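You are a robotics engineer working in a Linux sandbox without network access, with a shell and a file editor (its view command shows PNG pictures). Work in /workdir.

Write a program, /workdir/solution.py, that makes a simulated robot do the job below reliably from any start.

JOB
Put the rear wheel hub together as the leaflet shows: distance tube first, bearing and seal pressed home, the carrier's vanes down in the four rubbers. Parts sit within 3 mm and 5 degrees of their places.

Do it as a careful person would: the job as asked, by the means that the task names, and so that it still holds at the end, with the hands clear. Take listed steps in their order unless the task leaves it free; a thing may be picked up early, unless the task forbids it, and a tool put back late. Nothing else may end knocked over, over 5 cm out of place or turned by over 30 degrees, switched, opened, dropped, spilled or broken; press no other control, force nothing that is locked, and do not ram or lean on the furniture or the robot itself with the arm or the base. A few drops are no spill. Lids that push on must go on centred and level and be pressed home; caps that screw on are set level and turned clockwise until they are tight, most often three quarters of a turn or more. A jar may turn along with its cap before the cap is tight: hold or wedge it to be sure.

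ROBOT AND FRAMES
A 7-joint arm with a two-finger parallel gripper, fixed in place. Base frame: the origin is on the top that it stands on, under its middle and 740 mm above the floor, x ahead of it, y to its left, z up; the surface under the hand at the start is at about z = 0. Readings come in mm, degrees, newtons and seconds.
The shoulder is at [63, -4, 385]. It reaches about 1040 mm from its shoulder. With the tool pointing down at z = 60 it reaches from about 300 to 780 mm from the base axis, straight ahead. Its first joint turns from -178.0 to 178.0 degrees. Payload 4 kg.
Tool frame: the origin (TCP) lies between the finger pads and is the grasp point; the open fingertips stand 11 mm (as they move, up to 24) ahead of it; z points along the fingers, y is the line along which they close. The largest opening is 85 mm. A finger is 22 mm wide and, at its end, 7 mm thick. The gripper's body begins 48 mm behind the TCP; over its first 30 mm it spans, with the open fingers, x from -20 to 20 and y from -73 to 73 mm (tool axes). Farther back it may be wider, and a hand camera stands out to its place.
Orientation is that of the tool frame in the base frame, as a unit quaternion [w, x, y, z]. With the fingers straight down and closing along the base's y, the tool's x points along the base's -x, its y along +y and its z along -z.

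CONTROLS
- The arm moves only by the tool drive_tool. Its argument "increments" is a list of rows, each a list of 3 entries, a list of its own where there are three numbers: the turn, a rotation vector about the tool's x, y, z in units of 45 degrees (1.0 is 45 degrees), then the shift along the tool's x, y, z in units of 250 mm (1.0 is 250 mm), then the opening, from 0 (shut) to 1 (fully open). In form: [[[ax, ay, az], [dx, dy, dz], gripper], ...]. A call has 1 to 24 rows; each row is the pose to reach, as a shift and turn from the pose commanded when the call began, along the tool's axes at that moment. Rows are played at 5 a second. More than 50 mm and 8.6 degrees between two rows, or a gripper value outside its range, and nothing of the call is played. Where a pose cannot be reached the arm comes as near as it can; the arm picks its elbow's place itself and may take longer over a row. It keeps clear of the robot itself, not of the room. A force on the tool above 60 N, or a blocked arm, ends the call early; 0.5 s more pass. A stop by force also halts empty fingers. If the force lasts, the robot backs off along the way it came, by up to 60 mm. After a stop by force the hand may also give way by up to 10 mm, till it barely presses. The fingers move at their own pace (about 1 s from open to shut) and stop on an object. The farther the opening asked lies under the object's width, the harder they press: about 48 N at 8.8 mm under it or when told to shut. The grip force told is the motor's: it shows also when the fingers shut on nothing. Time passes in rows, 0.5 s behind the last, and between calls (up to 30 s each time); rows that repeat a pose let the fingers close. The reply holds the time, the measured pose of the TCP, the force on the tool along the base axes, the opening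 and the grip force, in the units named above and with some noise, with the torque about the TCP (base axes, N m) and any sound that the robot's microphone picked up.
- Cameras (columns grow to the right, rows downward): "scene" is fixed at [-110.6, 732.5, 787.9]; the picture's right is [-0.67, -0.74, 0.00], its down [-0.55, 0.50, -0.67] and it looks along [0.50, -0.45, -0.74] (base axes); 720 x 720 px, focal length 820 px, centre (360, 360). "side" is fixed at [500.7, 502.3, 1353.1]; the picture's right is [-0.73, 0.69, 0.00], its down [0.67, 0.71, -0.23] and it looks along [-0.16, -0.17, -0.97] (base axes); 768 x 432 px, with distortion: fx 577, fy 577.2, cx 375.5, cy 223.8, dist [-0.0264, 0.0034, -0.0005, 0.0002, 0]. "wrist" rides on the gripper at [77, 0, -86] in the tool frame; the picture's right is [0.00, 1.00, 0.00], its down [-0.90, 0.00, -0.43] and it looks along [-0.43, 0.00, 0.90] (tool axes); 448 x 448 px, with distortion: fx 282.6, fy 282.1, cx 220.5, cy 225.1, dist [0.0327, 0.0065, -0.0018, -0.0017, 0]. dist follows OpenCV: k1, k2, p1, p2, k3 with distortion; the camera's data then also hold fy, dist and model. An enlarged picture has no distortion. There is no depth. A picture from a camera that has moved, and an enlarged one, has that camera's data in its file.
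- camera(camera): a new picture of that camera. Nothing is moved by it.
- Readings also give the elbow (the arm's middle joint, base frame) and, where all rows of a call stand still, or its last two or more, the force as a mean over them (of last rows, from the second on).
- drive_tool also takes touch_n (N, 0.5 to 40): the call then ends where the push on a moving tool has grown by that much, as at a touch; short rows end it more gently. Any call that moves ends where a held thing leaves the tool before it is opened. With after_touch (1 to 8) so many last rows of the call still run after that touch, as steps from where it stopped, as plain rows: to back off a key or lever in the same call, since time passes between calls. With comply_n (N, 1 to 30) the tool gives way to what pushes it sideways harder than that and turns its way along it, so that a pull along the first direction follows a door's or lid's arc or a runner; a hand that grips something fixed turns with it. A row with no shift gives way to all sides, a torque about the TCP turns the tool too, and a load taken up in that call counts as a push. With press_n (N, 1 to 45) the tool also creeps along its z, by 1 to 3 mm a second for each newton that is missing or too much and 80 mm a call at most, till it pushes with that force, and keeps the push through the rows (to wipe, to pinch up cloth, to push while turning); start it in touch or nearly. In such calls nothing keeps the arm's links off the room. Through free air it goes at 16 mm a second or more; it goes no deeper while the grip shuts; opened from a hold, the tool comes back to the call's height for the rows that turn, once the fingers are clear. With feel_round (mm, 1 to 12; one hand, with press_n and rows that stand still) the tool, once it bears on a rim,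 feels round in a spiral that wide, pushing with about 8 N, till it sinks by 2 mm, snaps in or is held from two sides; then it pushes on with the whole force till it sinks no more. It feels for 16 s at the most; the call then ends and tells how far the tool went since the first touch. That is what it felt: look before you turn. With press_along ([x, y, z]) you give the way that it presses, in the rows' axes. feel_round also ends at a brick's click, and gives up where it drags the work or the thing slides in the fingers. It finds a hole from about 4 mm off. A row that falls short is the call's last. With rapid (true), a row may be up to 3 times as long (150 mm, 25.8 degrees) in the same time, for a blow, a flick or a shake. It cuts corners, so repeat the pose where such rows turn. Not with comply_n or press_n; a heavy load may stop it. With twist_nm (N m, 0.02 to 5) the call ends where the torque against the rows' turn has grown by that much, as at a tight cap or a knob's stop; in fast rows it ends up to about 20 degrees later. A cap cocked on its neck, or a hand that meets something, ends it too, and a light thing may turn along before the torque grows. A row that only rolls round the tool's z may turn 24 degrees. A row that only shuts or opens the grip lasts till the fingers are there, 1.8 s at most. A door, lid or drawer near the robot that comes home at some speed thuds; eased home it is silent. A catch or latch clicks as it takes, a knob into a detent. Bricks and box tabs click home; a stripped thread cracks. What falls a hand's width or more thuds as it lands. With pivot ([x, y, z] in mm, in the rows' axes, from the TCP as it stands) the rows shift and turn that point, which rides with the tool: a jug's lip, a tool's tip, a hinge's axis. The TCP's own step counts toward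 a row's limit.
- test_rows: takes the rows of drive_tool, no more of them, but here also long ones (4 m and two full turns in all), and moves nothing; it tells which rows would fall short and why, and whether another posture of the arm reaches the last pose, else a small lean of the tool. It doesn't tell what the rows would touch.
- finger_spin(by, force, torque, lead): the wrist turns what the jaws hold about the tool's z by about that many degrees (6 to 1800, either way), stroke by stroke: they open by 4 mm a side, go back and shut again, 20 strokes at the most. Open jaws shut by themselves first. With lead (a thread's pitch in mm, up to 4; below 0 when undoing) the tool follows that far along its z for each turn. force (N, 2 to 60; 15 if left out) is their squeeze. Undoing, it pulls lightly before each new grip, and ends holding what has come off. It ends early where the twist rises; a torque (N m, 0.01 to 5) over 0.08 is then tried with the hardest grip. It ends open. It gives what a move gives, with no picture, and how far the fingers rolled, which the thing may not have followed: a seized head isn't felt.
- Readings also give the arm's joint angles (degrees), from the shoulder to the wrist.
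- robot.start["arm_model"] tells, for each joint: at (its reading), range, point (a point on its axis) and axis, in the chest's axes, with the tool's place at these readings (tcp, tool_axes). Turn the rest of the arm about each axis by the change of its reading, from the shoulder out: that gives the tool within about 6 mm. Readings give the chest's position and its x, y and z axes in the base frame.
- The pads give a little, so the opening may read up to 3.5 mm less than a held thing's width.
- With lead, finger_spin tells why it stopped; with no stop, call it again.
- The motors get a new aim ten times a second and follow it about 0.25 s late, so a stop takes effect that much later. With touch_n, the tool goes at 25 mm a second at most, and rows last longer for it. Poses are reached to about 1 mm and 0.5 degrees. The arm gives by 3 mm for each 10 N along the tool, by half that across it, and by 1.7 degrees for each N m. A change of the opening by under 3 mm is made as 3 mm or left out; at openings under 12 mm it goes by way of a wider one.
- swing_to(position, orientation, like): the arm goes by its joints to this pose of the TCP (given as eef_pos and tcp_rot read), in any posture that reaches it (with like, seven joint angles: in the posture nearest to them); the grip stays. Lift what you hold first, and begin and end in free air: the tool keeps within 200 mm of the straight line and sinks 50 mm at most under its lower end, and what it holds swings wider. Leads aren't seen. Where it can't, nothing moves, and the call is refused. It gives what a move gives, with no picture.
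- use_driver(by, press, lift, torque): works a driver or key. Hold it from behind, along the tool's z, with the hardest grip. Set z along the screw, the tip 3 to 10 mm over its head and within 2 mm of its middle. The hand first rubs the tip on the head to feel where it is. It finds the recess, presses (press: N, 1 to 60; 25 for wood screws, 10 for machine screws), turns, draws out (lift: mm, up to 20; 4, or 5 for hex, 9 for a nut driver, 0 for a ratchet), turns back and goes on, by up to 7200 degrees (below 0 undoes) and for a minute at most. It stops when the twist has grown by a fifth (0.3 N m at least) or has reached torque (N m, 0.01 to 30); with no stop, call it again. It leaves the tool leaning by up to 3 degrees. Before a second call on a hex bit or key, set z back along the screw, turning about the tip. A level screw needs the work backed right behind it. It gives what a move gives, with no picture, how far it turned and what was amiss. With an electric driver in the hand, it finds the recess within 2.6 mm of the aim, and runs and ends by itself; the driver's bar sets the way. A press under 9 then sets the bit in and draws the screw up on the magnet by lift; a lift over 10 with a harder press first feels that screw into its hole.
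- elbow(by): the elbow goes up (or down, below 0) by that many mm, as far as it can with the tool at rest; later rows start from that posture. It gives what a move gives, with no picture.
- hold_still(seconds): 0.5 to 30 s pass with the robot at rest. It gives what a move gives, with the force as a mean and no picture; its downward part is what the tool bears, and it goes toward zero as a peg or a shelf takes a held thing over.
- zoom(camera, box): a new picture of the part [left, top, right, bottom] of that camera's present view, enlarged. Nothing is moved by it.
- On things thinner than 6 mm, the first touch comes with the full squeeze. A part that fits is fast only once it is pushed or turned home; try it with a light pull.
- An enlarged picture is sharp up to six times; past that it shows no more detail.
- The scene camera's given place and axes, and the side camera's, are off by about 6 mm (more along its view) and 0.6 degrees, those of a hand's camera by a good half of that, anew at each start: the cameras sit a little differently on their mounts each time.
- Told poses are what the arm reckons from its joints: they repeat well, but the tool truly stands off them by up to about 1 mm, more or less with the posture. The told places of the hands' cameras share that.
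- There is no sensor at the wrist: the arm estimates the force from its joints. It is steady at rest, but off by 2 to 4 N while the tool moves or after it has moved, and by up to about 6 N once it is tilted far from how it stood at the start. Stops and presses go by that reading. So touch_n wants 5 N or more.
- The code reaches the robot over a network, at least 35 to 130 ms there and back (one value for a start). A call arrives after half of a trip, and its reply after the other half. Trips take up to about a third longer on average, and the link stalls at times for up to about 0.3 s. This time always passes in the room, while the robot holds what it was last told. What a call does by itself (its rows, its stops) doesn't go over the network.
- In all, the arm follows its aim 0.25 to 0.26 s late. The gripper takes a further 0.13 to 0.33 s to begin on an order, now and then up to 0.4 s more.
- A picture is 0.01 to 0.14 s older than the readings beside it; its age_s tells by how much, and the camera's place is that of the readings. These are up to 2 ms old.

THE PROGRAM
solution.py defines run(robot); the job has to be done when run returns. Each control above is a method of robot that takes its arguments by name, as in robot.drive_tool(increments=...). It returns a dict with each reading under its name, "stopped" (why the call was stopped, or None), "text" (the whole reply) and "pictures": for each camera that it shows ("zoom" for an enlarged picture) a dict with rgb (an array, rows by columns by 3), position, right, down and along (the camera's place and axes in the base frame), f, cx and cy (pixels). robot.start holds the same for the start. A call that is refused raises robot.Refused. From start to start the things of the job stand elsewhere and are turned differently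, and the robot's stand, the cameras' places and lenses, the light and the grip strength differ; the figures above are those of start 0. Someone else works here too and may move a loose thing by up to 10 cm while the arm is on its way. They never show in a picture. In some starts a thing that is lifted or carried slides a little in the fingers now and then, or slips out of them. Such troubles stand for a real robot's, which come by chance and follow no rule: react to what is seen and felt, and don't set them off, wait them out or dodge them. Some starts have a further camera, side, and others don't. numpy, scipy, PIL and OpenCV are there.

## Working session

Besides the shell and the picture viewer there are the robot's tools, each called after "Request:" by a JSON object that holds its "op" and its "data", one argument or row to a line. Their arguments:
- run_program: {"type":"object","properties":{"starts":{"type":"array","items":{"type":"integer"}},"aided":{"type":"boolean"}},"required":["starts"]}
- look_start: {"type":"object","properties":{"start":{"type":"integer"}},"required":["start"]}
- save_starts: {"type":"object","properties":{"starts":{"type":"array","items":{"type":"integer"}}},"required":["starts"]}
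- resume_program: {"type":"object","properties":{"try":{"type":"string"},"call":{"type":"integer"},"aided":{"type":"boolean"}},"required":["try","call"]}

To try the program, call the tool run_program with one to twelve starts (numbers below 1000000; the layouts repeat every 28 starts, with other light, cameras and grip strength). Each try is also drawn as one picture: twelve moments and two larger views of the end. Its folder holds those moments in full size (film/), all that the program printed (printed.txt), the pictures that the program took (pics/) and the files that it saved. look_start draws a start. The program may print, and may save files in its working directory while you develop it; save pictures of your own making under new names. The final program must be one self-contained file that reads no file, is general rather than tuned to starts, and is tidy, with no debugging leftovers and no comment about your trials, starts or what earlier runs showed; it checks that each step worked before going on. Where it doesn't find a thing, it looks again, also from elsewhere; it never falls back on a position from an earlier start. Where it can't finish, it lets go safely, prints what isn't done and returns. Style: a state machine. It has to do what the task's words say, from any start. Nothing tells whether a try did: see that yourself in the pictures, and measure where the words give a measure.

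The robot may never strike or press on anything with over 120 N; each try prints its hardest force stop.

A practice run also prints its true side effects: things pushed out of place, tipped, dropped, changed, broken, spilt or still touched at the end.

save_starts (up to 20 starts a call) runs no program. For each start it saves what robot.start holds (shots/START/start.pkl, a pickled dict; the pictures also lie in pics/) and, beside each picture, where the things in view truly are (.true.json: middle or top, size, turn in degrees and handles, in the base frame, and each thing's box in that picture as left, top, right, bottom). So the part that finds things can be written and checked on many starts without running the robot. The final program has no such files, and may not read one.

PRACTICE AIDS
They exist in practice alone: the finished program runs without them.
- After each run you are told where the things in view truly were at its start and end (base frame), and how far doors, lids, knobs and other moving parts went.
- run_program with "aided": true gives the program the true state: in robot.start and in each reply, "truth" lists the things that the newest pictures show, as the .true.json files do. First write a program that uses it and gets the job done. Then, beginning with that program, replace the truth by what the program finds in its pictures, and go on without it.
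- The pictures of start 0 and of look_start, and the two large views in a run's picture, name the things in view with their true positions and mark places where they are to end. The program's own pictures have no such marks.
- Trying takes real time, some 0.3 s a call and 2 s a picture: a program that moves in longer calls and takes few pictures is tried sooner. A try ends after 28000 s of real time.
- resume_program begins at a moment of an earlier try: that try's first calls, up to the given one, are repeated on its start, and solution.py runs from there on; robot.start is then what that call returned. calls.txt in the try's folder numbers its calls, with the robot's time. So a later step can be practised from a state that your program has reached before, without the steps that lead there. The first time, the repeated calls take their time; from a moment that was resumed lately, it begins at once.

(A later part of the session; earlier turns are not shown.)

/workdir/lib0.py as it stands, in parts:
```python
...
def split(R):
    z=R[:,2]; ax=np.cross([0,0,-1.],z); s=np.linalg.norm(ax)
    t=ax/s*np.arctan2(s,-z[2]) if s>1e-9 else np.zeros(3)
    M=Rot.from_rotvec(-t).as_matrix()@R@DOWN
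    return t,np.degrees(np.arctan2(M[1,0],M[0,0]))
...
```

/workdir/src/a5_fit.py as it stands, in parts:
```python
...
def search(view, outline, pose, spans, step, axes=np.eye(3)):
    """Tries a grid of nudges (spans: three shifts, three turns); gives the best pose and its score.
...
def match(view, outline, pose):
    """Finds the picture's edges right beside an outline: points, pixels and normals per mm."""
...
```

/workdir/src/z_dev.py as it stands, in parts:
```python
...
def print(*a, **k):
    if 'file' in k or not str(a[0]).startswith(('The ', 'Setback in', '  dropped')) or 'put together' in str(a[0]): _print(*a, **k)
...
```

View /workdir/runs/047_start47/film.png

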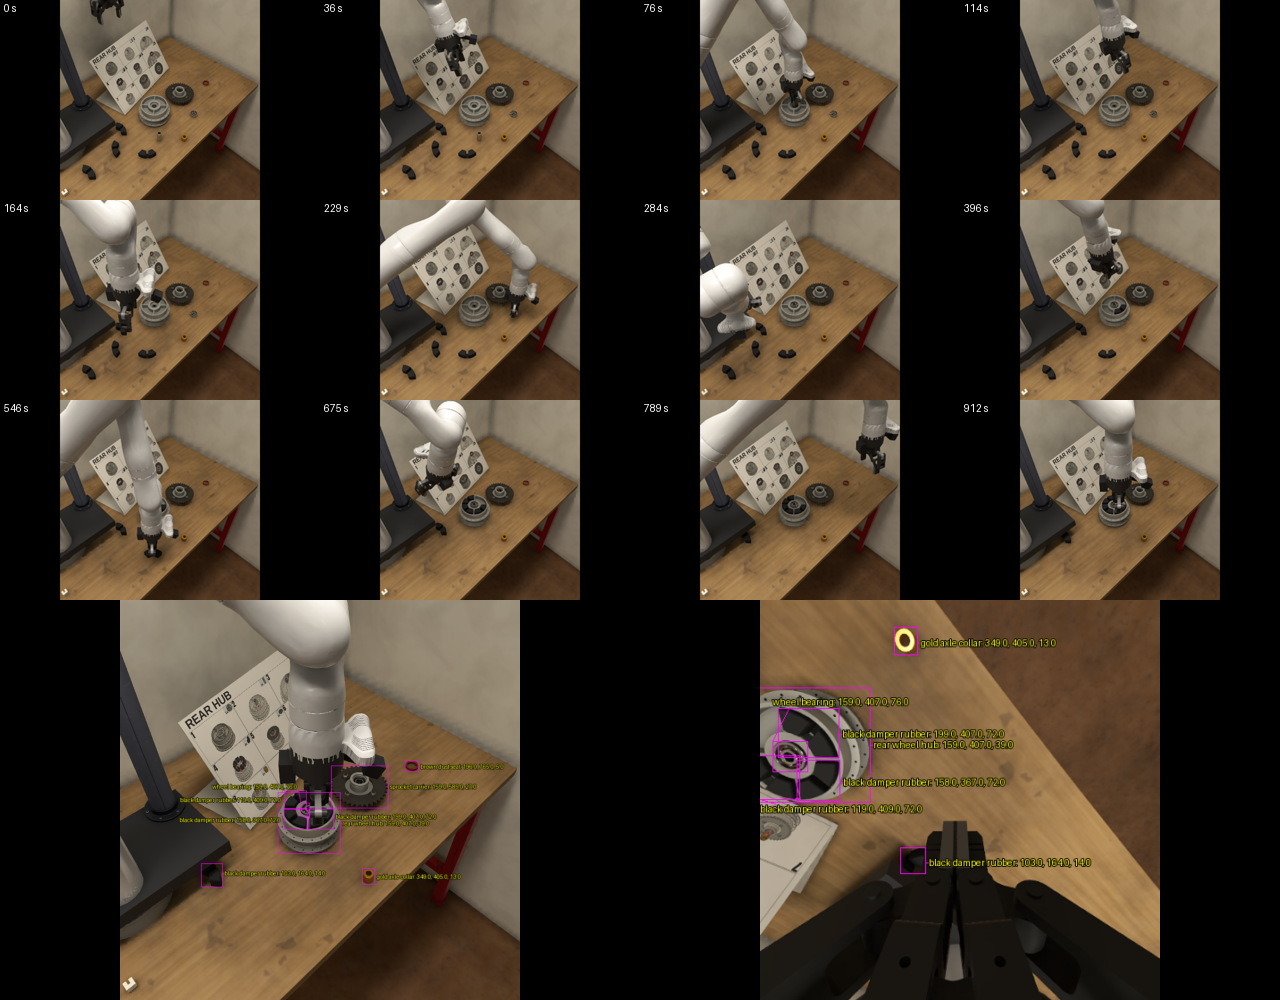

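```bash
cd /workdir && grep -v "  turn\|settle" runs/047_start47/log.txt | awk '$1>60 && $1<372' | cut -c1-200 | grep -v "note.*\[\]" | grep -v "^stops" | head -150
```

```text
  60.5    grip (0.0,) w 20.3 f 46 
  61.6 CARRY distance tube call 48
  63.8    fit_held distance tube [274.1 326.3 190.5] y0.0 l0.1 moved [ 0.1 -0.3  0. ] s0.73 err [0.1 0.4 0. ] yaw 178.0 tilt 0 f012
  63.8 ALIGN distance tube call 50
  67.4    travel [158.1 407.7 167.7] y74.2 l0.2 q [ 70  35  -9 110   9  36 -10]
  69.4    fit_held distance tube [158.9 407.3 140.9] y13.9 l0.2 moved [ 0. -0.  0.] s0.64 err [-0.1  0.3 -0.6] yaw -168.0 tilt 0 f013
  69.4    fit_standing hub [158.8 407.5  78. ] y-1.0 l0.0 moved [0.3 0.4 0. ] s0.63 err [-0.2  0.5 -0. ] yaw 89.0 tilt 0 f014
  70.9 INSERT distance tube call 56
  77.9    lower left 0.3 push 2.3 at [159.1 408.5 101.3] off [0.1 0.5] 
  77.9 LET_GO distance tube call 58
  79.5    grip (28.3,) w 28.9 f 1 
  80.7 PRESS_HOME distance tube call 60
  87.4    lower left 4.8 push 0.4 at [158.7 407.4  93.4] off [-0.1 -0.1] stopped in row 11: the force o
  90.0    press (10,) z 93.4 push 8.7  
  91.2 INSPECT_HUB distance tube call 67
  96.2    travel [177.4 361.7 299.9] y111.4 l15.0 q [ 41  13 -26 118  -8  41  51]
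  96.2    fit_standing hub [160.1 408.   78. ] y-1.0 l0.0 moved [1.2 0.5 0. ] s0.54 err [ 1.1  1.  -0. ] yaw 89.0 tilt 0 f015
  96.2    fit_standing distance tube [159.7 408.1  69.5] y-1.2 l0.0 moved [-0.4  0.2  0. ] s0.87 err [ 0.7  0.1 -0. ] yaw -171.0 tilt 0 f016
  96.2    shows_in_hub distance tube True tint 1.00
  96.2 TICK_OFF distance tube call 70
  96.2 FIND_PART bearing call 70
 100.7    travel [390.4 538.8 299.8] y-2.9 l0.2 q [ 63  50  12  50  -9  81 -57]
 100.7    note wrist [('coll', 0.94, 349, 404), ('carr', 0.61, 160, 583), ('bear', 0.57, 290, 543)]
 100.7    fit_standing bearing [289.5 544.2  12. ] y0.0 l0.0 moved [-0.9  0.4  0. ] s0.54 err [0.5 0.2 0. ] yaw -91.0 tilt 0 f017
 109.2    travel [193.4 515.7 299.8] y-163.8 l0.1 q [ 67  36 -14  77   9  68 114]
 109.2    note wrist [('coll', 0.88, 348, 407), ('bear', 0.59, 288, 546), ('carr', 0.54, 159, 586)]
 109.2    fit_standing bearing [288.9 546.2  12. ] y0.0 l0.0 moved [ 0.8 -0.1  0. ] s0.53 err [-0.1  2.2  0. ] yaw -91.0 tilt 0 f018
 113.9    travel [167.1 435.  300.4] y76.2 l10.1 q [ 85  19  12 106  -6  46   6]
 113.9    note wrist [('coll', 0.86, 350, 405), ('bear', 0.7, 290, 544), ('rubb', 0.69, 184, 159), ('carr', 0.56, 160, 583), ('carr', 0.29, -25, 509), ('tube', 0.27, 210, 61), ('tube', 0.27, 113, 261)
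 113.9    note scene [('rubb', 0.93, 187, 159), ('rubb', 0.91, 297, 240), ('rubb', 0.82, 121, 237), ('rubb', 0.72, 201, 23), ('rubb', 0.27, -103, 313)]
 113.9    note scene [('seal', 0.68, 192, 769), ('carr', 0.62, 156, 587), ('bear', 0.5, 288, 549)]
 113.9    note scene [('coll', 0.83, 351, 409), ('bear', 0.67, 288, 549), ('carr', 0.48, 158, 587), ('rubb', 0.43, 297, 241)]
 120.4    ~ drive_tool heard  stop stopped in row 1: the arm was blocked (arm near the robot's body); the commanded pose is now the measured one w 85.3 [167.0, 435.2, 300.3]
 120.4 !! SETBACK a move was stopped in row 1: the arm was blocked (arm near the robot's body); the commanded pose is now the measured one
 120.4 RECOVER bearing call 86
 121.6    grip (85.0,) w 85.3 f 0 
 122.8    grip (91.3,) w 85.3 f 0 
 122.8 INSPECT_HUB bearing call 88
 124.8    travel [177.8 361.9 299.7] y111.4 l15.1 q [ 64  11   1 119 -17  42  61]
 124.8    fit_standing hub [160.4 407.4  78. ] y-1.2 l0.0 moved [ 0.3 -0.5  0. ] s0.54 err [ 1.4  0.4 -0. ] yaw 89.0 tilt 0 f019
 124.8 FIND_PART bearing call 90
 130.5    travel [391.1 538.9 299.8] y-2.9 l0.1 q [ 68  51  26  49 -20  84 -51]
 130.5    note wrist [('coll', 0.93, 350, 404), ('carr', 0.6, 161, 583), ('bear', 0.55, 291, 543)]
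 130.5    fit_standing bearing [289.7 543.8  12. ] y0.0 l0.0 moved [-1.4  0.   0. ] s0.55 err [ 0.7 -0.2  0. ] yaw -91.0 tilt 0 f020
 138.7    travel [193.6 515.5 299.8] y-164.0 l0.3 q [ 69  36 -12  77   7  68 115]
 138.7    note wrist [('coll', 0.89, 348, 407), ('bear', 0.57, 288, 545), ('carr', 0.53, 160, 586)]
 138.7    fit_standing bearing [288.2 546.3  12. ] y0.0 l0.0 moved [-0.6  0.8  0. ] s0.50 err [-0.8  2.3  0. ] yaw -91.0 tilt 0 f021
 143.4    travel [166.3 434.3 300.3] y76.1 l10.1 q [ 84  18  10 106  -4  45   4]
 143.4    note wrist [('coll', 0.84, 350, 404), ('rubb', 0.69, 184, 159), ('bear', 0.63, 290, 544), ('carr', 0.57, 160, 585), ('carr', 0.27, -27, 511), ('tube', 0.26, 208, 61), ('tube', 0.26, 139, 259
 143.4    note scene [('rubb', 0.93, 187, 157), ('rubb', 0.91, 297, 238), ('rubb', 0.8, 122, 235), ('rubb', 0.72, 201, 21), ('rubb', 0.25, -97, 312)]
 143.4    note scene [('seal', 0.67, 191, 767), ('carr', 0.63, 156, 585), ('bear', 0.5, 288, 547)]
 143.4    note scene [('coll', 0.82, 351, 408), ('bear', 0.69, 288, 547), ('carr', 0.49, 156, 585), ('rubb', 0.43, 297, 239)]
 151.8    travel [ 85.5 694.8 299.4] y87.9 l9.9 q [89 52  4 46 -4 73  2]
 151.8    note wrist [('carr', 0.6, 161, 584), ('seal', 0.4, 195, 763), ('carr', 0.38, -44, 642), ('carr', 0.26, -20, 480)]
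 151.8    note scene [('carr', 0.25, -41, 621)]
 151.8    note wrist [('carr', 0.29, -38, 648)]
 151.8    note scene [('rubb', 0.92, 187, 157), ('rubb', 0.91, 297, 238), ('rubb', 0.82, 122, 235), ('rubb', 0.72, 201, 21)]
 151.8    note wrist [('carr', 0.26, -20, 482)]
 151.8    note scene [('seal', 0.68, 191, 767), ('carr', 0.63, 156, 585), ('bear', 0.51, 288, 547), ('rubb', 0.31, 436, 743), ('carr', 0.25, -41, 621)]
 151.8    note wrist [('seal', 0.48, 193, 765)]
 151.8    note scene [('coll', 0.82, 351, 408), ('bear', 0.7, 288, 547), ('carr', 0.5, 156, 585), ('rubb', 0.43, 297, 239)]
 151.8    note wrist [('carr', 0.63, 159, 584)]
 163.7    travel [288.5 193.  300.3] y40.2 l0.1 q [ 58   7  20 121  -3  52   4]
 163.7    note wrist [('rubb', 0.83, 120, 236), ('rubb', 0.78, 184, 158), ('rubb', 0.77, 293, 237), ('rubb', 0.66, 193, 23), ('tube', 0.31, 211, -46)]
 163.7    note wrist [('rubb', 0.89, 120, 237), ('rubb', 0.88, 184, 159), ('rubb', 0.85, 294, 237)]
 163.7    note scene [('rubb', 0.92, 188, 157), ('rubb', 0.9, 297, 238), ('rubb', 0.71, 198, 21), ('rubb', 0.45, 451, 231)]
 163.7    note wrist [('rubb', 0.84, 120, 237), ('rubb', 0.84, 183, 158)]
 163.7    note scene [('seal', 0.68, 191, 767), ('carr', 0.63, 156, 585), ('bear', 0.51, 288, 547), ('rubb', 0.29, 437, 743)]
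 163.7    note wrist [('rubb', 0.64, 293, 236), ('tube', 0.25, 213, 160)]
 163.7    note scene [('coll', 0.83, 351, 408), ('bear', 0.7, 288, 547), ('rubb', 0.45, 298, 238), ('carr', 0.31, 158, 585), ('carr', 0.26, 180, 557)]
 163.7    note wrist [('rubb', 0.73, 194, 24), ('tube', 0.24, 211, -47)]
 175.2    travel [442.4 362.2 300.1] y43.3 l9.8 q [ 56  29  20  91 -12  52  10]
 175.2    note wrist [('coll', 0.86, 350, 404), ('rubb', 0.8, 121, 237), ('rubb', 0.64, 184, 159), ('rubb', 0.58, 295, 240), ('tube', 0.33, 314, 525), ('bear', 0.27, 291, 542)]
 175.2    note scene [('carr', 0.25, -41, 621)]
 175.2    note wrist [('coll', 0.91, 350, 404), ('bear', 0.48, 291, 542)]
 175.2    note scene [('rubb', 0.93, 187, 157), ('rubb', 0.9, 297, 238), ('rubb', 0.81, 122, 235), ('rubb', 0.71, 202, 21), ('rubb', 0.32, 451, 231)]
 175.2    note wrist [('coll', 0.92, 350, 404), ('rubb', 0.88, 120, 237), ('rubb', 0.84, 184, 159), ('rubb', 0.8, 294, 237)]
 175.2    note scene [('carr', 0.25, -41, 621)]
 175.2    note scene [('coll', 0.83, 351, 408), ('rubb', 0.43, 297, 239)]
 175.2    note wrist [('rubb', 0.78, 294, 237), ('rubb', 0.57, 184, 158)]
 187.1    travel [358.8 627.4 299.5] y64.6 l9.9 q [ 69  52  13  46 -11  73   5]
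 187.1    note wrist [('coll', 0.82, 350, 404), ('bear', 0.68, 290, 544), ('seal', 0.46, 199, 763), ('tube', 0.25, 307, 282)]
 187.1    note scene [('carr', 0.26, -41, 621)]
 187.1    note wrist [('seal', 0.57, 199, 762)]
 187.1    note scene [('rubb', 0.92, 187, 157), ('rubb', 0.91, 297, 238), ('rubb', 0.72, 200, 21)]
 187.1    note wrist [('bear', 0.87, 290, 544)]
 187.1    note scene [('seal', 0.65, 191, 767), ('carr', 0.63, 156, 585), ('bear', 0.52, 288, 547), ('carr', 0.25, -41, 621)]
 187.1    note scene [('coll', 0.82, 351, 408), ('bear', 0.72, 288, 547), ('carr', 0.48, 156, 585), ('rubb', 0.42, 297, 239)]
 187.1    note wrist [('coll', 0.89, 350, 405), ('bear', 0.85, 290, 544), ('tube', 0.26, 307, 285)]
 187.1 FEEL_FINGERS bearing call 150
 197.8    grip (0,) w 0.0 f 38 
 197.8 INSPECT_HUB bearing call 151
 200.6    travel [177.4 361.2 299.9] y111.4 l14.9 q [ 58  11  -6 118 -15  41  59]
 200.6    fit_standing hub [160.  407.6  78. ] y-1.2 l0.0 moved [-0.3  0.2  0. ] s0.54 err [ 1.   0.6 -0. ] yaw 89.0 tilt 0 f022
 200.6 FIND_PART bearing call 153
 206.2    travel [392.  539.7 299.6] y-2.9 l0.1 q [ 64  50  17  48 -13  83 -55]
 206.2    note wrist [('coll', 0.94, 349, 404), ('carr', 0.6, 159, 583), ('bear', 0.58, 290, 543)]
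 206.2    fit_standing bearing [289.5 544.1  12. ] y0.0 l0.0 moved [-0.9  0.5  0. ] s0.55 err [0.5 0.1 0. ] yaw -91.0 tilt 0 f023
 206.2 PLAN_GRASP bearing call 157
 209.8    travel [270.7 499.  300.1] y67.1 l15.2 q [66 27 -1 94  1 44  0]
 209.8    grasp yaw 30 pitch 0 tipping 0 w 37 aside 0 direct 1 t0.0 gaps 20 14 solid 59
 209.8 APPROACH bearing call 159
 214.2    travel [288.8 543.7  92. ] y30.1 l0.4 q [ 71  58   8  74  -8  49 -32]
 214.2    fit_standing bearing [289.2 544.4  12. ] y0.0 l0.0 moved [-0.3  0.3  0. ] s0.57 err [0.2 0.4 0. ] yaw -91.0 tilt 0 f024
 221.9    lower left 0.0 push 1.7 at [288.8 543.7  40.1] off [-0.4 -0.7] 
 221.9    fit_standing bearing [289.1 544.5  12. ] y0.0 l0.0 moved [-0.1  0.   0. ] s0.65 err [0.1 0.5 0. ] yaw -91.0 tilt 0 f025
 227.6    lower left 0.1 push 2.3 at [289.  545.3  27.1] off [-0.1  0.8] 
 227.6 TAKE bearing call 173
 229.4    grip (0.0,) w 36.9 f 47 
 230.6 CARRY bearing call 175
 233.2    fit_held bearing [289.1 545.2 189.2] y-0.0 l0.0 moved [-0.2  1.1  0. ] s0.62 err [0.1 0.2 0.2] yaw -91.0 tilt 0 f026
 233.2 ALIGN bearing call 177
 236.8    travel [159.6 406.9 125.1] y73.4 l0.3 q [ 74  40  -3 111   3  29  -6]
 239.8    fit_held bearing [160.3 407.8  97.8] y43.7 l0.4 moved [-0. -0. -0.] s0.56 err [ 0.3 -0.1 -0.2] yaw -47.0 tilt 0 f027
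 239.8    fit_standing hub [158.9 407.3  78. ] y-1.2 l0.0 moved [-1.2 -0.3  0. ] s0.59 err [-0.1  0.3 -0. ] yaw 89.0 tilt 0 f028
 242.2    fit_held bearing [159.2 407.1  97.9] y43.7 l0.2 moved [ 0.1  0.1 -0. ] s0.58 err [ 0.2  0.1 -0.1] yaw -47.0 tilt 0 f029
 242.2    fit_standing hub [158.8 407.4  78. ] y-1.2 l0.0 moved [-0.1  0.1  0. ] s0.59 err [-0.2  0.4 -0. ] yaw 89.0 tilt 0 f030
 243.7 INSERT bearing call 187
 245.8    lower left 1.2 push 2.7 at [158.8 407.1 100.9] off [-0.1 -0.2] 
 245.8 LET_GO bearing call 188
 247.4    grip (44.9,) w 44.7 f 0 
 248.6 PRESS_HOME bearing call 190
 257.8    lower left 6.5 push 1.3 at [158.5 407.9 107.2] off [-0.3  0.5] stopped in row 10: the force o
 260.3    ~ drive_tool heard snap
 260.3    press (30,) z 105.8 push 29.6 snap
 261.7 INSPECT_HUB bearing call 199
 266.3    travel [121.5 374.7 299.9] y41.2 l15.2 q [ 91  11   2 119  17  41 -60]
 266.3    fit_standing hub [158.6 407.1  78. ] y-1.0 l0.0 moved [-0.2 -0.3  0. ] s0.56 err [-0.4  0.1 -0. ] yaw 89.0 tilt 0 f031
 266.3    fit_standing bearing [158.4 407.   82. ] y-1.0 l0.0 moved [-0.3 -0.1  0. ] s0.92 err [-0.6 -0.  -0. ] yaw -47.0 tilt 0 f032
 266.3    shows_in_hub bearing True tint 1.00
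 266.3 TICK_OFF bearing call 202
 266.3 FIND_PART rubber call 202
 268.6    travel [264.8 250.9 299.5] y50.6 l5.1 q [ 48  14  -3 113   1  59  -1]
 268.6    note wrist [('rubb', 0.88, 184, 159), ('rubb', 0.87, 119, 237), ('rubb', 0.75, 294, 238), ('rubb', 0.73, 193, 23)]
 268.6    fit_standing rubber [184.3 158.9  28. ] y-120.7 l0.0 moved [-0.5 -0.5  0. ] s0.90 err [ 1.3 -0.1 -0. ] yaw -121.0 tilt 0 f033
 268.6 PLAN_GRASP rubber call 205
 273.6    travel [247.5 123.7 299.8] y151.9 l20.1 q [  9   8  -6 124 -14  63 145]
 273.6    grasp yaw 329 pitch 35 tipping 0 w 25 aside 2 direct 0 t0.0 gaps 38 -15 solid 39
 273.6 PLAN_PARKING rubber call 207
 275.5    travel [221.  245.1 299.6] y165.7 l15.0 q [ 28  13 -18 117 -10  59 126]
 278.2    travel [176.7 360.5 300.2] y111.2 l15.0 q [ 51  11 -13 118 -13  41  56]
 278.2    parking [308.6 507.1  14. ] up [ 0. -0.  1.] of 32 strain 0.2 t0.0 gaps 31 18 solid 59
 278.2 APPROACH rubber call 211
 285.7    travel [193.3 149.9  96. ] y-30.7 l35.1 q [ 16  49   7 136 -52  36  12]
 285.7    fit_standing rubber [183.1 158.6  28. ] y-121.3 l0.0 moved [-1.2 -0.3  0. ] s0.82 err [ 0.1 -0.4 -0. ] yaw -121.0 tilt 0 f034
 290.5    lower left 1.0 push -0.3 at [192.5 150.5  61.3] off [-1.   0.4] 
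 290.5    fit_standing rubber [182.3 158.8  28. ] y-121.0 l0.0 moved [-0.8  0.2  0. ] s0.82 err [-0.7 -0.2  0. ] yaw -121.0 tilt 0 f035
 296.1    lower left -0.5 push -0.1 at [192.3 150.4  29.1] off [-0.4  0.1] 
 296.1 TAKE rubber call 222
 297.9    grip (0.0,) w 26.8 f 47 
```

```bash
cd /workdir && grep -v "  turn\|settle" runs/047_start47/log.txt | awk '$1>297 && $1<345' | cut -c1-200 | grep -v "note.*\[\]" | grep -v "^stops" | head -40; cat > t/conf.py <<'EOF'
import glob,re,sys,collections,numpy as np
D=collections.defaultdict(list)
for pre in sys.argv[1:]:
  for f in sorted(glob.glob('/workdir/runs/%s*/log.txt'%pre)):
    st=''
    for l in open(f):
        m=re.match(r'\s*[\d.]+ ([A-Z_]+) ',l)
        if m: st=m.group(1)
        m=re.search(r'fit_standing ([a-z ]+) \[.* l([\d.]+) moved.* s([-\d.]+) (err \[(.*)\] yaw \S+ tilt (\d+))? ?(f\d+)',l)
        if m and st=='FIND_PART' and float(m.group(2))<5:
            ok=m.group(5) is not None and np.linalg.norm(np.array(m.group(5).split(),float))<4 and int(m.group(6)) in (0,180,1,179)
            D[(m.group(1),ok)].append((float(m.group(3)),f.split('/')[-2][:3]+'_'+f.split('start')[1].split('/')[0]+m.group(7)))
for k,v in sorted(D.items()):
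    v.sort(reverse=not k[1]); print(k,len(v),[a for a,_ in v[:14]],[b for _,b in v[:4]])
EOF
python3 t/conf.py 025 026 034 035 036 041 042 043 047
```

```text
 297.9    grip (0.0,) w 26.8 f 47 
 299.1 CARRY rubber call 224
 301.7 PARK rubber call 225
 306.3    travel [317.8 495.8  93.9] y-40.4 l34.9 q [ 48  59   7  84 -53  55 -46]
 310.8    lower left 7.7 push -0.4 at [317.1 495.9  28.9] off [124.4 345.6] stopped in row 20: the force o
 312.4    grip (37.0,) w 37.2 f 0 
 313.6 INSPECT_HUB rubber call 230
 322.2    travel [176.1 361.7 300.2] y111.6 l15.0 q [ 49  12 -16 118 -12  41  55]
 322.2    fit_standing hub [159.9 407.7  78. ] y-1.0 l0.0 moved [1.3 0.6 0. ] s0.55 err [ 0.9  0.7 -0. ] yaw 89.0 tilt 0 f036
 322.2 FIND_PART rubber call 233
 324.9    travel [293.5 600.8 299.3] y98.8 l0.1 q [68 52 -3 44  3 84 29]
 324.9    note wrist [('coll', 0.89, 351, 406), ('rubb', 0.8, 309, 508), ('rubb', 0.41, 163, 530)]
 324.9    fit_standing rubber [309.7 506.5  28. ] y-136.1 l0.0 moved [ 0.6 -1.7  0. ] s0.89 err [ 1.7  1.5 -0. ] yaw -136.0 tilt 0 f037
 324.9 PLAN_GRASP rubber call 236
 327.9    travel [287.5 463.  299.6] y63.7 l15.2 q [66 24  3 99 -2 42  2]
 327.9    grasp yaw 314 pitch 0 tipping 0 w 25 aside 2 direct 1 t0.0 gaps 78 41 solid 40
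 327.9 APPROACH rubber call 238
 336.4    travel [308.3 505.   94.3] y-46.2 l0.3 q [  70   55   11   81  -12   45 -101]
 336.4    fit_standing rubber [308.7 505.3  28. ] y-136.0 l0.0 moved [-1.  -1.1  0. ] s0.86 err [ 0.7  0.3 -0. ] yaw -136.0 tilt 0 f038
 342.2    lower left 0.5 push 1.6 at [307.4 504.1  58.5] off [0.1 0.2] 
 342.2    fit_standing rubber [308.8 505.5  28. ] y-136.0 l0.0 moved [0.1 0.2 0. ] s0.86 err [ 0.8  0.5 -0. ] yaw -136.0 tilt 0 f039
('bearing', True) 116 [0.49, 0.5, 0.5, 0.5, 0.5, 0.51, 0.51, 0.51, 0.52, 0.52, 0.52, 0.53, 0.53, 0.54] ['025_40f017', '035_115f032', '035_115f043', '043_170f017']
('collar', False) 15 [0.4, 0.31, 0.3, 0.3, 0.29, 0.28, 0.27, 0.26, 0.24, 0.23, 0.22, 0.22, 0.18, 0.17] ['042_147f098', '041_144f138', '042_145f099', '035_117f191']
('collar', True) 71 [0.75, 0.76, 0.78, 0.78, 0.78, 0.79, 0.79, 0.79, 0.8, 0.8, 0.81, 0.82, 0.82, 0.82] ['043_171f101', '043_172f081', '035_115f209', '041_144f127']
('distance tube', np.False_) 27 [0.89, 0.37, 0.37, 0.36, 0.36, 0.35, 0.35, 0.33, 0.33, 0.33, 0.33, 0.33, 0.33, 0.32] ['034_88f025', '035_116f043', '035_116f036', '035_116f026']
('distance tube', True) 86 [0.68, 0.71, 0.73, 0.73, 0.73, 0.74, 0.74, 0.75, 0.75, 0.75, 0.75, 0.76, 0.76, 0.76] ['035_115f024', '035_115f009', '025_56f008', '026_84f008']
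('dust seal', np.False_) 5 [0.67, 0.64, 0.48, 0.45, 0.39] ['042_148f065', '025_60f074', '041_152f075', '041_152f082']
('dust seal', True) 117 [0.36, 0.37, 0.37, 0.38, 0.38, 0.38, 0.38, 0.39, 0.4, 0.4, 0.41, 0.41, 0.43, 0.45] ['035_115f185', '025_30f073', '041_144f102', '025_30f081']
('rubber', np.False_) 37 [0.45, 0.44, 0.44, 0.43, 0.42, 0.42, 0.42, 0.42, 0.41, 0.37, 0.36, 0.33, 0.33, 0.29] ['035_115f125', '047_50f056', '043_177f087', '047_50f059']
('rubber', True) 472 [0.75, 0.76, 0.76, 0.76, 0.77, 0.77, 0.77, 0.77, 0.78, 0.78, 0.79, 0.79, 0.8, 0.81] ['035_115f093', '025_39f061', '035_115f098', '043_179f071']
('sprocket carrier', np.False_) 9 [0.22, 0.18, 0.18, 0.14, 0.12, 0.11, 0.11, 0.11, 0.11] ['043_174f061', '036_124f072', '036_124f071', '034_97f062']
('sprocket carrier', True) 85 [0.5, 0.5, 0.51, 0.51, 0.52, 0.55, 0.55, 0.55, 0.55, 0.55, 0.56, 0.56, 0.56, 0.56] ['025_40f056', '035_115f140', '036_124f056', '036_124f073']
```

```bash
cd /workdir && grep -H "fit_standing dust seal\|FIND_PART\|APPROACH\|INSPECT_HUB\|ALIGN" runs/0{25,26,34,35,36,41,42,43,47}*/log.txt | awk '/FIND_PART/{s=1;next} /APPROACH|INSPECT_HUB|ALIGN/{s=0;next} s' | sed 's/runs.//; s/log.txt://; s/fit_standing dust seal//; s/moved \[[^]]*\]//; s/  */ /g' | awk '{for(i=1;i<=NF;i++) if($i ~ /^s0\./){ v=substr($i,2)+0; if(v<0.62) print}}' | cut -c1-130; grep -h "fit_standing bearing" runs/047_start42/log.txt | cut -c1-160
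```

```text
025_start30/ 547.7 [693.6 221.6 9. ] y0.0 l0.0 s0.41 err [ 2.6 1.6 -0.5] yaw -133.0 tilt 180 f071
025_start30/ 550.2 [690.7 219.9 9. ] y0.0 l0.0 s0.37 err [-0.3 -0.1 -0.5] yaw -133.0 tilt 180 f073
025_start30/ 676.0 [691.3 118.3 9. ] y0.0 l0.0 s0.40 err [-0.7 2.3 -0.5] yaw -78.0 tilt 180 f079
025_start30/ 679.9 [690.8 116.1 9. ] y0.0 l0.0 s0.38 err [-1.2 0.1 -0.5] yaw -78.0 tilt 180 f081
025_start38/1209.4 [ 408.6 -396. 9. ] y0.0 l0.0 s0.46 err [ 1.6 -2. -0.5] yaw 142.0 tilt 180 f129
025_start38/1212.8 [ 406.5 -393.2 9. ] y0.0 l0.0 s0.38 err [-0.5 0.8 -0.5] yaw 142.0 tilt 180 f132
025_start39/ 655.6 [772.9 315.1 9. ] y0.0 l0.0 s0.61 err [-1.1 -0.9 -0.5] yaw 72.0 tilt 0 f095
025_start39/ 705.5 [496.9 5.4 9. ] y0.0 l0.0 s0.60 err [ 2.9 -0.6 -0.5] yaw 41.0 tilt 0 f101
034_start93/ 604.4 [ 655.6 -374.3 9. ] y0.0 l0.0 s0.60 err [-1.4 0.7 -0.5] yaw -116.0 tilt 0 f070
035_start113/1706.3 [ 702.3 -193.3 9. ] y0.0 l0.0 s0.41 err [ 3.3 -0.3 -0.5] yaw -178.0 tilt 180 f219
035_start113/1708.9 [ 701.4 -192.3 9. ] y0.0 l0.0 s0.38 err [ 2.4 0.7 -0.5] yaw -178.0 tilt 180 f221
035_start115/1459.3 [460.4 376.5 9. ] y0.0 l0.0 s0.39 err [ 1.4 2.5 -0.5] yaw -132.0 tilt 180 f182
035_start115/1462.2 [457.8 373.3 9. ] y0.0 l0.0 s0.36 err [-1.2 -0.7 -0.5] yaw -132.0 tilt 180 f185
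035_start117/1039.4 [ 551.6 -225.1 9. ] y0.0 l0.0 s0.45 err [ 1.6 -1.1 -0.5] yaw 7.0 tilt 180 f147
035_start117/1042.5 [ 549.4 -224.8 9. ] y0.0 l0.0 s0.38 err [-0.6 -0.8 -0.5] yaw 7.0 tilt 180 f150
036_start124/ 682.6 [350.5 648.2 9. ] y0.0 l0.0 s0.61 err [-0.5 0.2 -0.5] yaw 179.0 tilt 0 f081
041_start144/ 972.8 [ 583.6 -377.5 9. ] y0.0 l0.0 s0.43 err [ 3.6 0.5 -0.5] yaw 69.0 tilt 180 f100
041_start144/ 976.9 [ 579.5 -378.6 9. ] y0.0 l0.0 s0.37 err [-0.5 -0.6 -0.5] yaw 69.0 tilt 180 f102
041_start152/ 549.0 [355.8 540. 9. ] y0.0 l0.0 s0.48 f075
041_start152/ 553.1 [358.3 536.8 9. ] y0.0 l0.0 s0.39 f078
041_start152/ 602.6 [129.3 395.2 9. ] y0.0 l0.0 s0.45 err [ 0.3 4.2 -0.5] yaw 70.0 tilt 180 f082
041_start152/ 605.3 [127.3 393.7 9. ] y0.0 l0.0 s0.40 err [-1.7 2.7 -0.5] yaw 70.0 tilt 180 f085
047_start42/ 605.1 [452.5 8.3 9. ] y0.0 l0.0 s0.61 err [ 0.5 -0.7 -0.5] yaw -31.0 tilt 0 f081
 102.7    fit_standing bearing [353.6  37.7  12. ] y0.0 l0.0 moved [-1.1 -0.5  0. ] s0.53 err [-0.4 -0.3  0. ] yaw -10.0 tilt 0 f016
 105.4    fit_standing bearing [353.9  37.9  12. ] y0.0 l0.0 moved [-0.2  0.3  0. ] s0.56 err [-0.1 -0.1  0. ] yaw -10.0 tilt 0 f017
 117.3    fit_standing bearing [353.8  37.7  12. ] y0.0 l0.0 moved [-0.1 -0.2  0. ] s0.55 err [-0.2 -0.3  0. ] yaw -10.0 tilt 0 f018
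 123.7    fit_standing bearing [354.   37.9  12. ] y0.0 l0.0 moved [0.2 0.1 0. ] s0.62 err [ 0.  -0.1  0. ] yaw -10.0 tilt 0 f019
 164.2    fit_standing bearing [ 402.2 -166.2   82. ] y-8.1 l0.0 moved [-0.  -0.2  0. ] s0.92 err [ 0.2 -1.2  0. ] yaw -31.0 tilt 0 f024
```

```bash
cd /workdir && ls && wc -l src/*.py && cat src/a8_bench.py
```

```text
__pycache__
build.sh
e1.py
e2.py
e3.py
e4.py
e5.py
e6.py
e7.py
e8.py
lib0.py
meas.py
mont.py
pics
runs
shots
solution.py
src
src_bak6
src_bak7
start0
t
   99 src/a1_base.py
  254 src/a2_arm.py
  165 src/a3_parts.py
  111 src/a4_view.py
  141 src/a5_fit.py
  174 src/a6_find.py
  221 src/a7_plan.py
  308 src/a8_bench.py
  373 src/a9_job.py
  206 src/z_dev.py
 2052 total
# ---------------------------------------------------------------- keeping track of the bench

SPOTTING_ORDER = (CARRIER, RUBBER, SEAL, COLLAR, BEARING, TUBE)
WORKING_RADIUS = 600.0      # the job's parts lie this near to the hub
PLAN_HALF = 90              # how far round the hub's axis strays are looked for
QUARTERS = ((0, 0), (0, 1), (1, 0), (1, 1))
# Spin, TCP height, pitch and the hub's x and y in the tool frame.
CALIBRATION_VIEWS = ((0, 200, 0, 0, 0), (0, 125, 0, 0, 0), (90, 125, 0, 0, 0), (90, 190, 0, 45, 50),
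                     (-90, 190, 0, 45, -50), (-90, 125, 0, 0, 0), (0, 150, -22, 0, 0))


class Bench:
    """What is known of the hub and of the loose parts, and the looks that find it out."""

    def __init__(self, arm, eyes):
        self.arm, self.eyes = arm, eyes
        self.shape = HUB
        self.hub = upright([*arm.pose[:2, 3], HUB.height])  # its x points into a pocket
        self.wood = {}
        self.leads = []         # likely places of loose parts, as (score, part, pose)
        self.trodden = [self.hub[:2, 3]]    # places where the bench is known to be
        self.fallen = {}        # kinds of part that may have fallen over, and near where
        self.views = []
        self.tidy = None        # the hub from above, when nothing lay astray on it

    @property
    def top(self):
        """The hub's pose at the height of its present top."""
        return raised(self.hub, self.shape.height - HUB.height)

    def look_from(self, target, slant, size, sides=None):
        self.arm.travel(viewpoint(self.arm, target[:3, 3], slant, self.trodden, sides))
        return self.eyes.wrist(target[:3, 3], size)

    def stations(self):
        """Places to look from: the hub, then a ring round it."""
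        outwards = heading(self.hub[:3, 3] - SHOULDER)
        ring = [shifted(self.hub, 270 * unit(outwards + turn)) for turn in range(30, 390, 60)]
        return [self.hub] + [place for place in ring if apart(place, pose_of(SHOULDER)) > 200
                             and abs(heading(place[:3, 3] - SHOULDER)) < LEFTMOST]

    # The hub

    def find_hub(self, shapes):
        """Spots the hub in either camera and confirms it from close by."""
        for station in [None] + self.stations():
            views = [] if station is None else [self.look_from(station, 15, 700)]
            for view in [self.eyes.scene()] + views:
                found = spot(view, wood_tint(view), shapes, self.hub[:3, 3], 800)
                for _, self.shape, lead in [find for find in found if find[0] > 0.3][:2]:
                    if self.confirm_hub(lead):
                        return
        raise Setback("the hub is nowhere to be seen")

    def confirm_hub(self, lead):
        self.trodden.append(lead[:2, 3])
        view = self.look_from(lead, 20, 420)
        wood = wood_tint(view)
        for score, _, top in spot(view, wood, [self.shape], lead[:3, 3], 140)[:1]:
            if score > 0.3:
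                self.hub = pose_of([*top[:2, 3], HUB.height], self.hub[:3, :3])
                self.wood.setdefault("wrist", wood)
                return True
        return False

    def calibrate_wrist(self):
        """Finds the wrist camera's true mount from several views of the hub."""
        views, hubs, misses = [], [], 0
        outwards = heading(self.hub[:3, 3] - SHOULDER)
        for spin, height, pitch, x, y in CALIBRATION_VIEWS:
            rotation = pointing_down(outwards + spin, pitch)
            tool = pose_of([*self.hub[:2, 3], height] - rotation @ [x, y, 0], rotation)
            if self.arm.strain(tool) < 10:
                self.arm.travel(tool, 125 if views else SAFE_HEIGHT)
                view = self.eyes.wrist(self.hub[:3, 3], 150)
                hub, score = fit_hub_freely(view, self.hub)
                if score > 0.4:
                    views.append(view)
                    hubs.append(hub)
                elif (misses := misses + 1) > 1:
                    raise Setback("the hub is not where it was")
        mount, middle = calibrate(views, hubs, self.eyes.told_mount)
        self.hub = upright(middle)
        for view in views:
            view.eye = view.tool @ mount
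        if len(views) < 4 or np.mean([apart(fit_standing(view, HUB, self.hub, 3)[0], self.hub)
                                      for view in views]) > 0.6:
            raise Setback("the views of the hub do not agree")
        self.eyes.mount = mount

    def refit_hub(self, view, slack, guide=None):
        """Updates the hub's pose from a close view of its top, or of a part that sits in it.

        Tells whether the hub is in the view.
        """
        guide = guide or self.shape
        pose, score = fit_standing(view, guide, raised(self.hub, guide.home - HUB.height), slack)
        if score < 0.36:
            return False
        if guide is HUB:
            turned, score = fit_turn(view, RIBS, pose)
            if score > 0.4:
                pose = turned
        self.hub = raised(pose, HUB.height - guide.home)
        return True

    def view_hub(self, shapes):
        """A view straight down on the hub, wherever it stands and whichever shape it has now."""
        for _ in range(2):
            view = self.look_from(self.top, 0, 190)
            for self.shape in shapes:
                if self.refit_hub(view, 8):
                    return view
            self.find_hub(shapes)
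        raise Setback("the hub cannot be made out")

    def seats(self, part):
        """The poses that a part may have in the finished hub."""
        turns = range(0, 360, 90 if part in (RUBBER, CARRIER) else 15)
        offset = pose_of([POCKET_RADIUS * (part is RUBBER), 0, part.home - HUB.height])
        return [self.hub @ upright([0, 0, 0], turn) @ offset for turn in turns]

    def filled_pockets(self, view):
        """Which pockets look dark from above, beside the hub's rim."""
        def light(pose, points):
            pixels = view.project(apply(pose, points))
            return np.median(sample(view.logs.mean(axis=2), pixels[None]))

        rim = light(self.hub, ring_outline(59.5, 0)[:, 0])
        lobe = ring_outline(6, 0, (1, 17))[:, 0]
        return {index for index, seat in enumerate(self.seats(RUBBER))
                if max(light(seat, lobe), light(seat, lobe * [1, -1, 1])) < rim - 0.8}

    def shows_in_hub(self, view, part):
        """Whether a round part shows on the hub's axis, at about its height."""
        seat = self.seats(part)[0]
        pose, score = fit_standing(view, part, seat, 2)
        face = view.project(apply(pose, ring_outline(np.mean(part.face), 0)))
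        if part is SEAL and sample(colours(view, self.wood["wrist"])["red"], face).mean() < 0.4:
            return False
        return score > (0.56 if part is CARRIER else 0.68) and apart(pose, seat) < 2.5

    def plan_of(self, view, image):
        """An image of a view from above, redrawn in the hub's own axes at 1 mm a pixel."""
        return sample(image, view.project(apply(self.top, level_grid([0, 0], PLAN_HALF, 1, 0))))

    def note_tidy(self, view):
        self.tidy = self.plan_of(view, blurred(view.logs, 0.9)), self.plan_of(view, view.clear)

    def stray_in(self, view, part):
        """Where a part has come to lie on the hub: its middle, the heading across it, its width."""
        now, (before, clear) = self.plan_of(view, blurred(view.logs, 0.9)), self.tidy
        mask = clear * self.plan_of(view, view.clear) > 0.9
        now -= np.median((now - before)[mask], axis=0)
        near = np.ones((3, 3))
        change = np.maximum(now - cv2.dilate(before, near), cv2.erode(before, near) - now)
        mask &= change.max(axis=2) > 0.25
        if part is SEAL:
            mask &= self.plan_of(view, colours(view, self.wood["wrist"])["red"]) > 0.5
        mask = cv2.circle(np.zeros(mask.shape, np.uint8), (PLAN_HALF,) * 2, PLAN_HALF, 1, -1) & mask
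        for step, size in ((cv2.MORPH_OPEN, 2), (cv2.MORPH_CLOSE, 9)):
            mask = cv2.morphologyEx(mask, step, np.ones((size, size)))
        contours = cv2.findContours(mask, cv2.RETR_EXTERNAL, cv2.CHAIN_APPROX_SIMPLE)[0]
        for contour in sorted(contours, key=cv2.contourArea)[-1:]:
            middle, (length, width), turn = cv2.minAreaRect(contour)
            middle = np.subtract(middle, PLAN_HALF)
            if cv2.contourArea(contour) > 130 and np.linalg.norm(middle) < HUB.radius:
                across = heading(self.hub[:, 0]) + turn + 90 * (width < length)
                return apply(self.top, [*middle, 0]), across, min(length, width)
        return None

    # The loose parts

    def note(self, view, camera, middle, half):
        """Adds what a view shows to the leads, and returns those finds, best first."""
        clear = view.clear.copy()
        view.hide_part(self.shape, self.top)
        view.hide(box_corners(*PLATE))
        found = spot(view, self.wood[camera], SPOTTING_ORDER, middle[:3, 3], half, self.fallen)
        view.clear = clear
        found = [find for find in found if find[0] > 0.24
                 and HUB.radius < apart(find[2], self.hub) < WORKING_RADIUS]
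        self.trodden += [pose[:2, 3] for score, _, pose in found if score > 0.62 and stands(pose)
                         and outside(pose[:, 3], self.trodden) > 1]
        found = [find for find in found if outside(find[2][:, 3], self.trodden) < STRAY + 50]
        self.leads += found
        return sorted(found, key=lambda find: -find[0])

    def survey(self, station):
        """Looks over the bench with both cameras."""
        self.note(self.look_from(station, 15, 700), "wrist", station, 400)
        view = self.eyes.scene()
        wood = self.wood.setdefault("scene", wood_tint(view))
        for score, _, top in spot(view, wood, [self.shape], self.hub[:3, 3], 50)[:1]:
            self.eyes.scene_shift += (score > 0.35) * (self.top - top)[:3, 3]
        for quarter in QUARTERS:
            self.note(self.eyes.scene(quarter), "scene", self.hub, WORKING_RADIUS)
            if station is not self.hub:
                self.note(self.eyes.wrist(quarter), "wrist", station, 400)

    def forget(self, place, part=None):
        self.leads = [lead for lead in self.leads
                      if apart(lead[2], place) > 30 or part not in (None, lead[1])]

    def fit(self, view, part, guess, slack):
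        """Fits a part by its edges, or a fallen round one by its patch of colour."""
        if part is RUBBER or stands(guess):
            return fit_standing(view, part, guess, slack)
        tip = 90 if lean_of(guess) > 45 else 180
        fits = [(pose, score) for score, pose in spot_blobs(
                    view, colours(view, self.wood["wrist"]), part, tip)
                if np.linalg.norm(middle_of(part, pose) - middle_of(part, guess)) < slack + 3]
        return max(fits, key=lambda fit: fit[1], default=(guess, 0))

    def measure(self, part, guess, slack):
        """A resting part's exact pose as seen from where the hand is, and its score."""
        view = self.eyes.wrist(middle_of(part, guess), max(2 * part.radius, part.height) + 50)
        pose, score = self.fit(view, part, guess, slack)
        if part is CARRIER:
            pose, nuts = fit_turn(view, NUTS, pose)
            score = min(score + 0.15, nuts + 0.1)
        return pose, score

    def confirm(self, part, lead, sides):
        """The exact pose of the part at a lead, or None if it is not there."""
        self.views = [self.look_from(lead, CAMERA_SLANT, 340, sides)]
        guesses = [pose for _, kind, pose in self.note(self.views[0], "wrist", lead, 165)
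                   if kind is part and np.linalg.norm(
                       middle_of(part, pose) - middle_of(part, lead)) < 35]
        fits = sorted((self.measure(part, guess, 6) for guess in guesses[:4]),
                      key=lambda fit: -fit[1])
        for pose, score in fits:
            if score > 0.55 and stands(pose) and not (part is RUBBER and part in self.fallen):
                return pose
        fits = [(pose, score) for pose, score in fits if score > 0.3]
        return self.confirm_fallen(part, lead, fits) if fits and part in self.fallen else None

    def confirm_fallen(self, part, lead, fits):
        """Decides how a part lies by a second view: along a rubber's slot, else from above."""
        middle = pose_of(middle_of(part, fits[0][0]))
        clear_side = heading((self.views[0].eye - middle)[:, 3])
        along_slot = [side for side in heading(fits[0][0][:, 1]) + np.array([-90, 90])
                      if abs(wrap(side - clear_side)) < 110]
        view = (self.look_from(middle, CAMERA_SLANT, 120, along_slot) if part is RUBBER
                else self.look_from(middle, 0, 120))
        refits = [(*self.fit(view, part, pose, 4), score) for pose, score in fits]
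        pose, *scores = max(refits, key=lambda refit: sum(refit[1:]))
        if np.mean(scores) < (0.55 if part is RUBBER else 0.4):
            return None
        if part is RUBBER:
            return with_bridge_placed(view, pose)
        # On its edge a round part looks alike from both sides; the lead tells how it was set down.
        reversed_ = lean_of(pose) > 45 and pose[:3, 2] @ lead[:3, 2] < 0
        return turned_over(part, pose) if reversed_ else pose

    def find(self, part):
        """The part's pose, or None. Follows the leads and surveys the bench when they run out.

        A good lead that comes up again gets a second look, from the hub's side.
        """
        followed = []

        def looks_at(pose):
            return sum(apart(pose, other) < 30 for other in followed)

        for station in [None, *self.fallen.get(part, ()), *self.stations()]:
            if station is not None:
                self.survey(station)
            for _ in range(4):
                leads = [(score - apart(pose, self.hub) / 3000, pose)
                         for score, kind, pose in self.leads
                         if kind is part and looks_at(pose) <= (score > 0.5)]
                if not leads:
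                    break
                _, lead = max(leads, key=lambda lead: lead[0])
                hub_side = heading((self.hub - lead)[:, 3]) + np.array([0, -30, 30])
                self.forget(lead, part)
                pose = self.confirm(part, lead, hub_side if looks_at(lead) else None)
                if pose is not None:
                    self.trodden += [pose[:2, 3]] * int(stands(pose))
                    return pose
                followed.append(lead)
        self.fallen.setdefault(part, [])
        return None

    def room_round(self, part, pose):
        """The free room round a part that has just been found; a fallen one needs more."""
        if stands(pose):
            self.views.append(self.look_from(pose, 0, 380))
        else:
            along = 90 * unit(next(grips_of(part, pose))[0].yaw)
            self.views += [self.look_from(shifted(pose, side * along), 0, 700) for side in (-1, 1)]
        return FreeSpace(self.views, self.wood["wrist"], pose[:3, 3], 180 if stands(pose) else 290,
                         self.shape, self.top, without=(part, pose))

    def room_to_park(self, part, pose):
        """The free room round the hub, and the places in it for a part, as (point, room)."""
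        between = shifted(self.hub, 150 * unit(heading((pose - self.hub)[:, 3])))
        views = self.views + [self.look_from(target, 0, 700) for target in (between, self.hub)]
        space = FreeSpace(views, self.wood["wrist"], self.hub[:3, 3], 450, self.shape, self.top,
                          without=(part, pose))
        points = level_grid(self.hub[:3, 3], 300, 25, 0).reshape(-1, 3)
        points = points[[outside(point, self.trodden) < 10 for point in points]]
        room = np.minimum(space.seen_gaps(points), space.solid_gaps(points) - 15) - part.radius
        return space, [(points[index], room[index])
                       for index in np.argsort(-room) if room[index] > 10]
```

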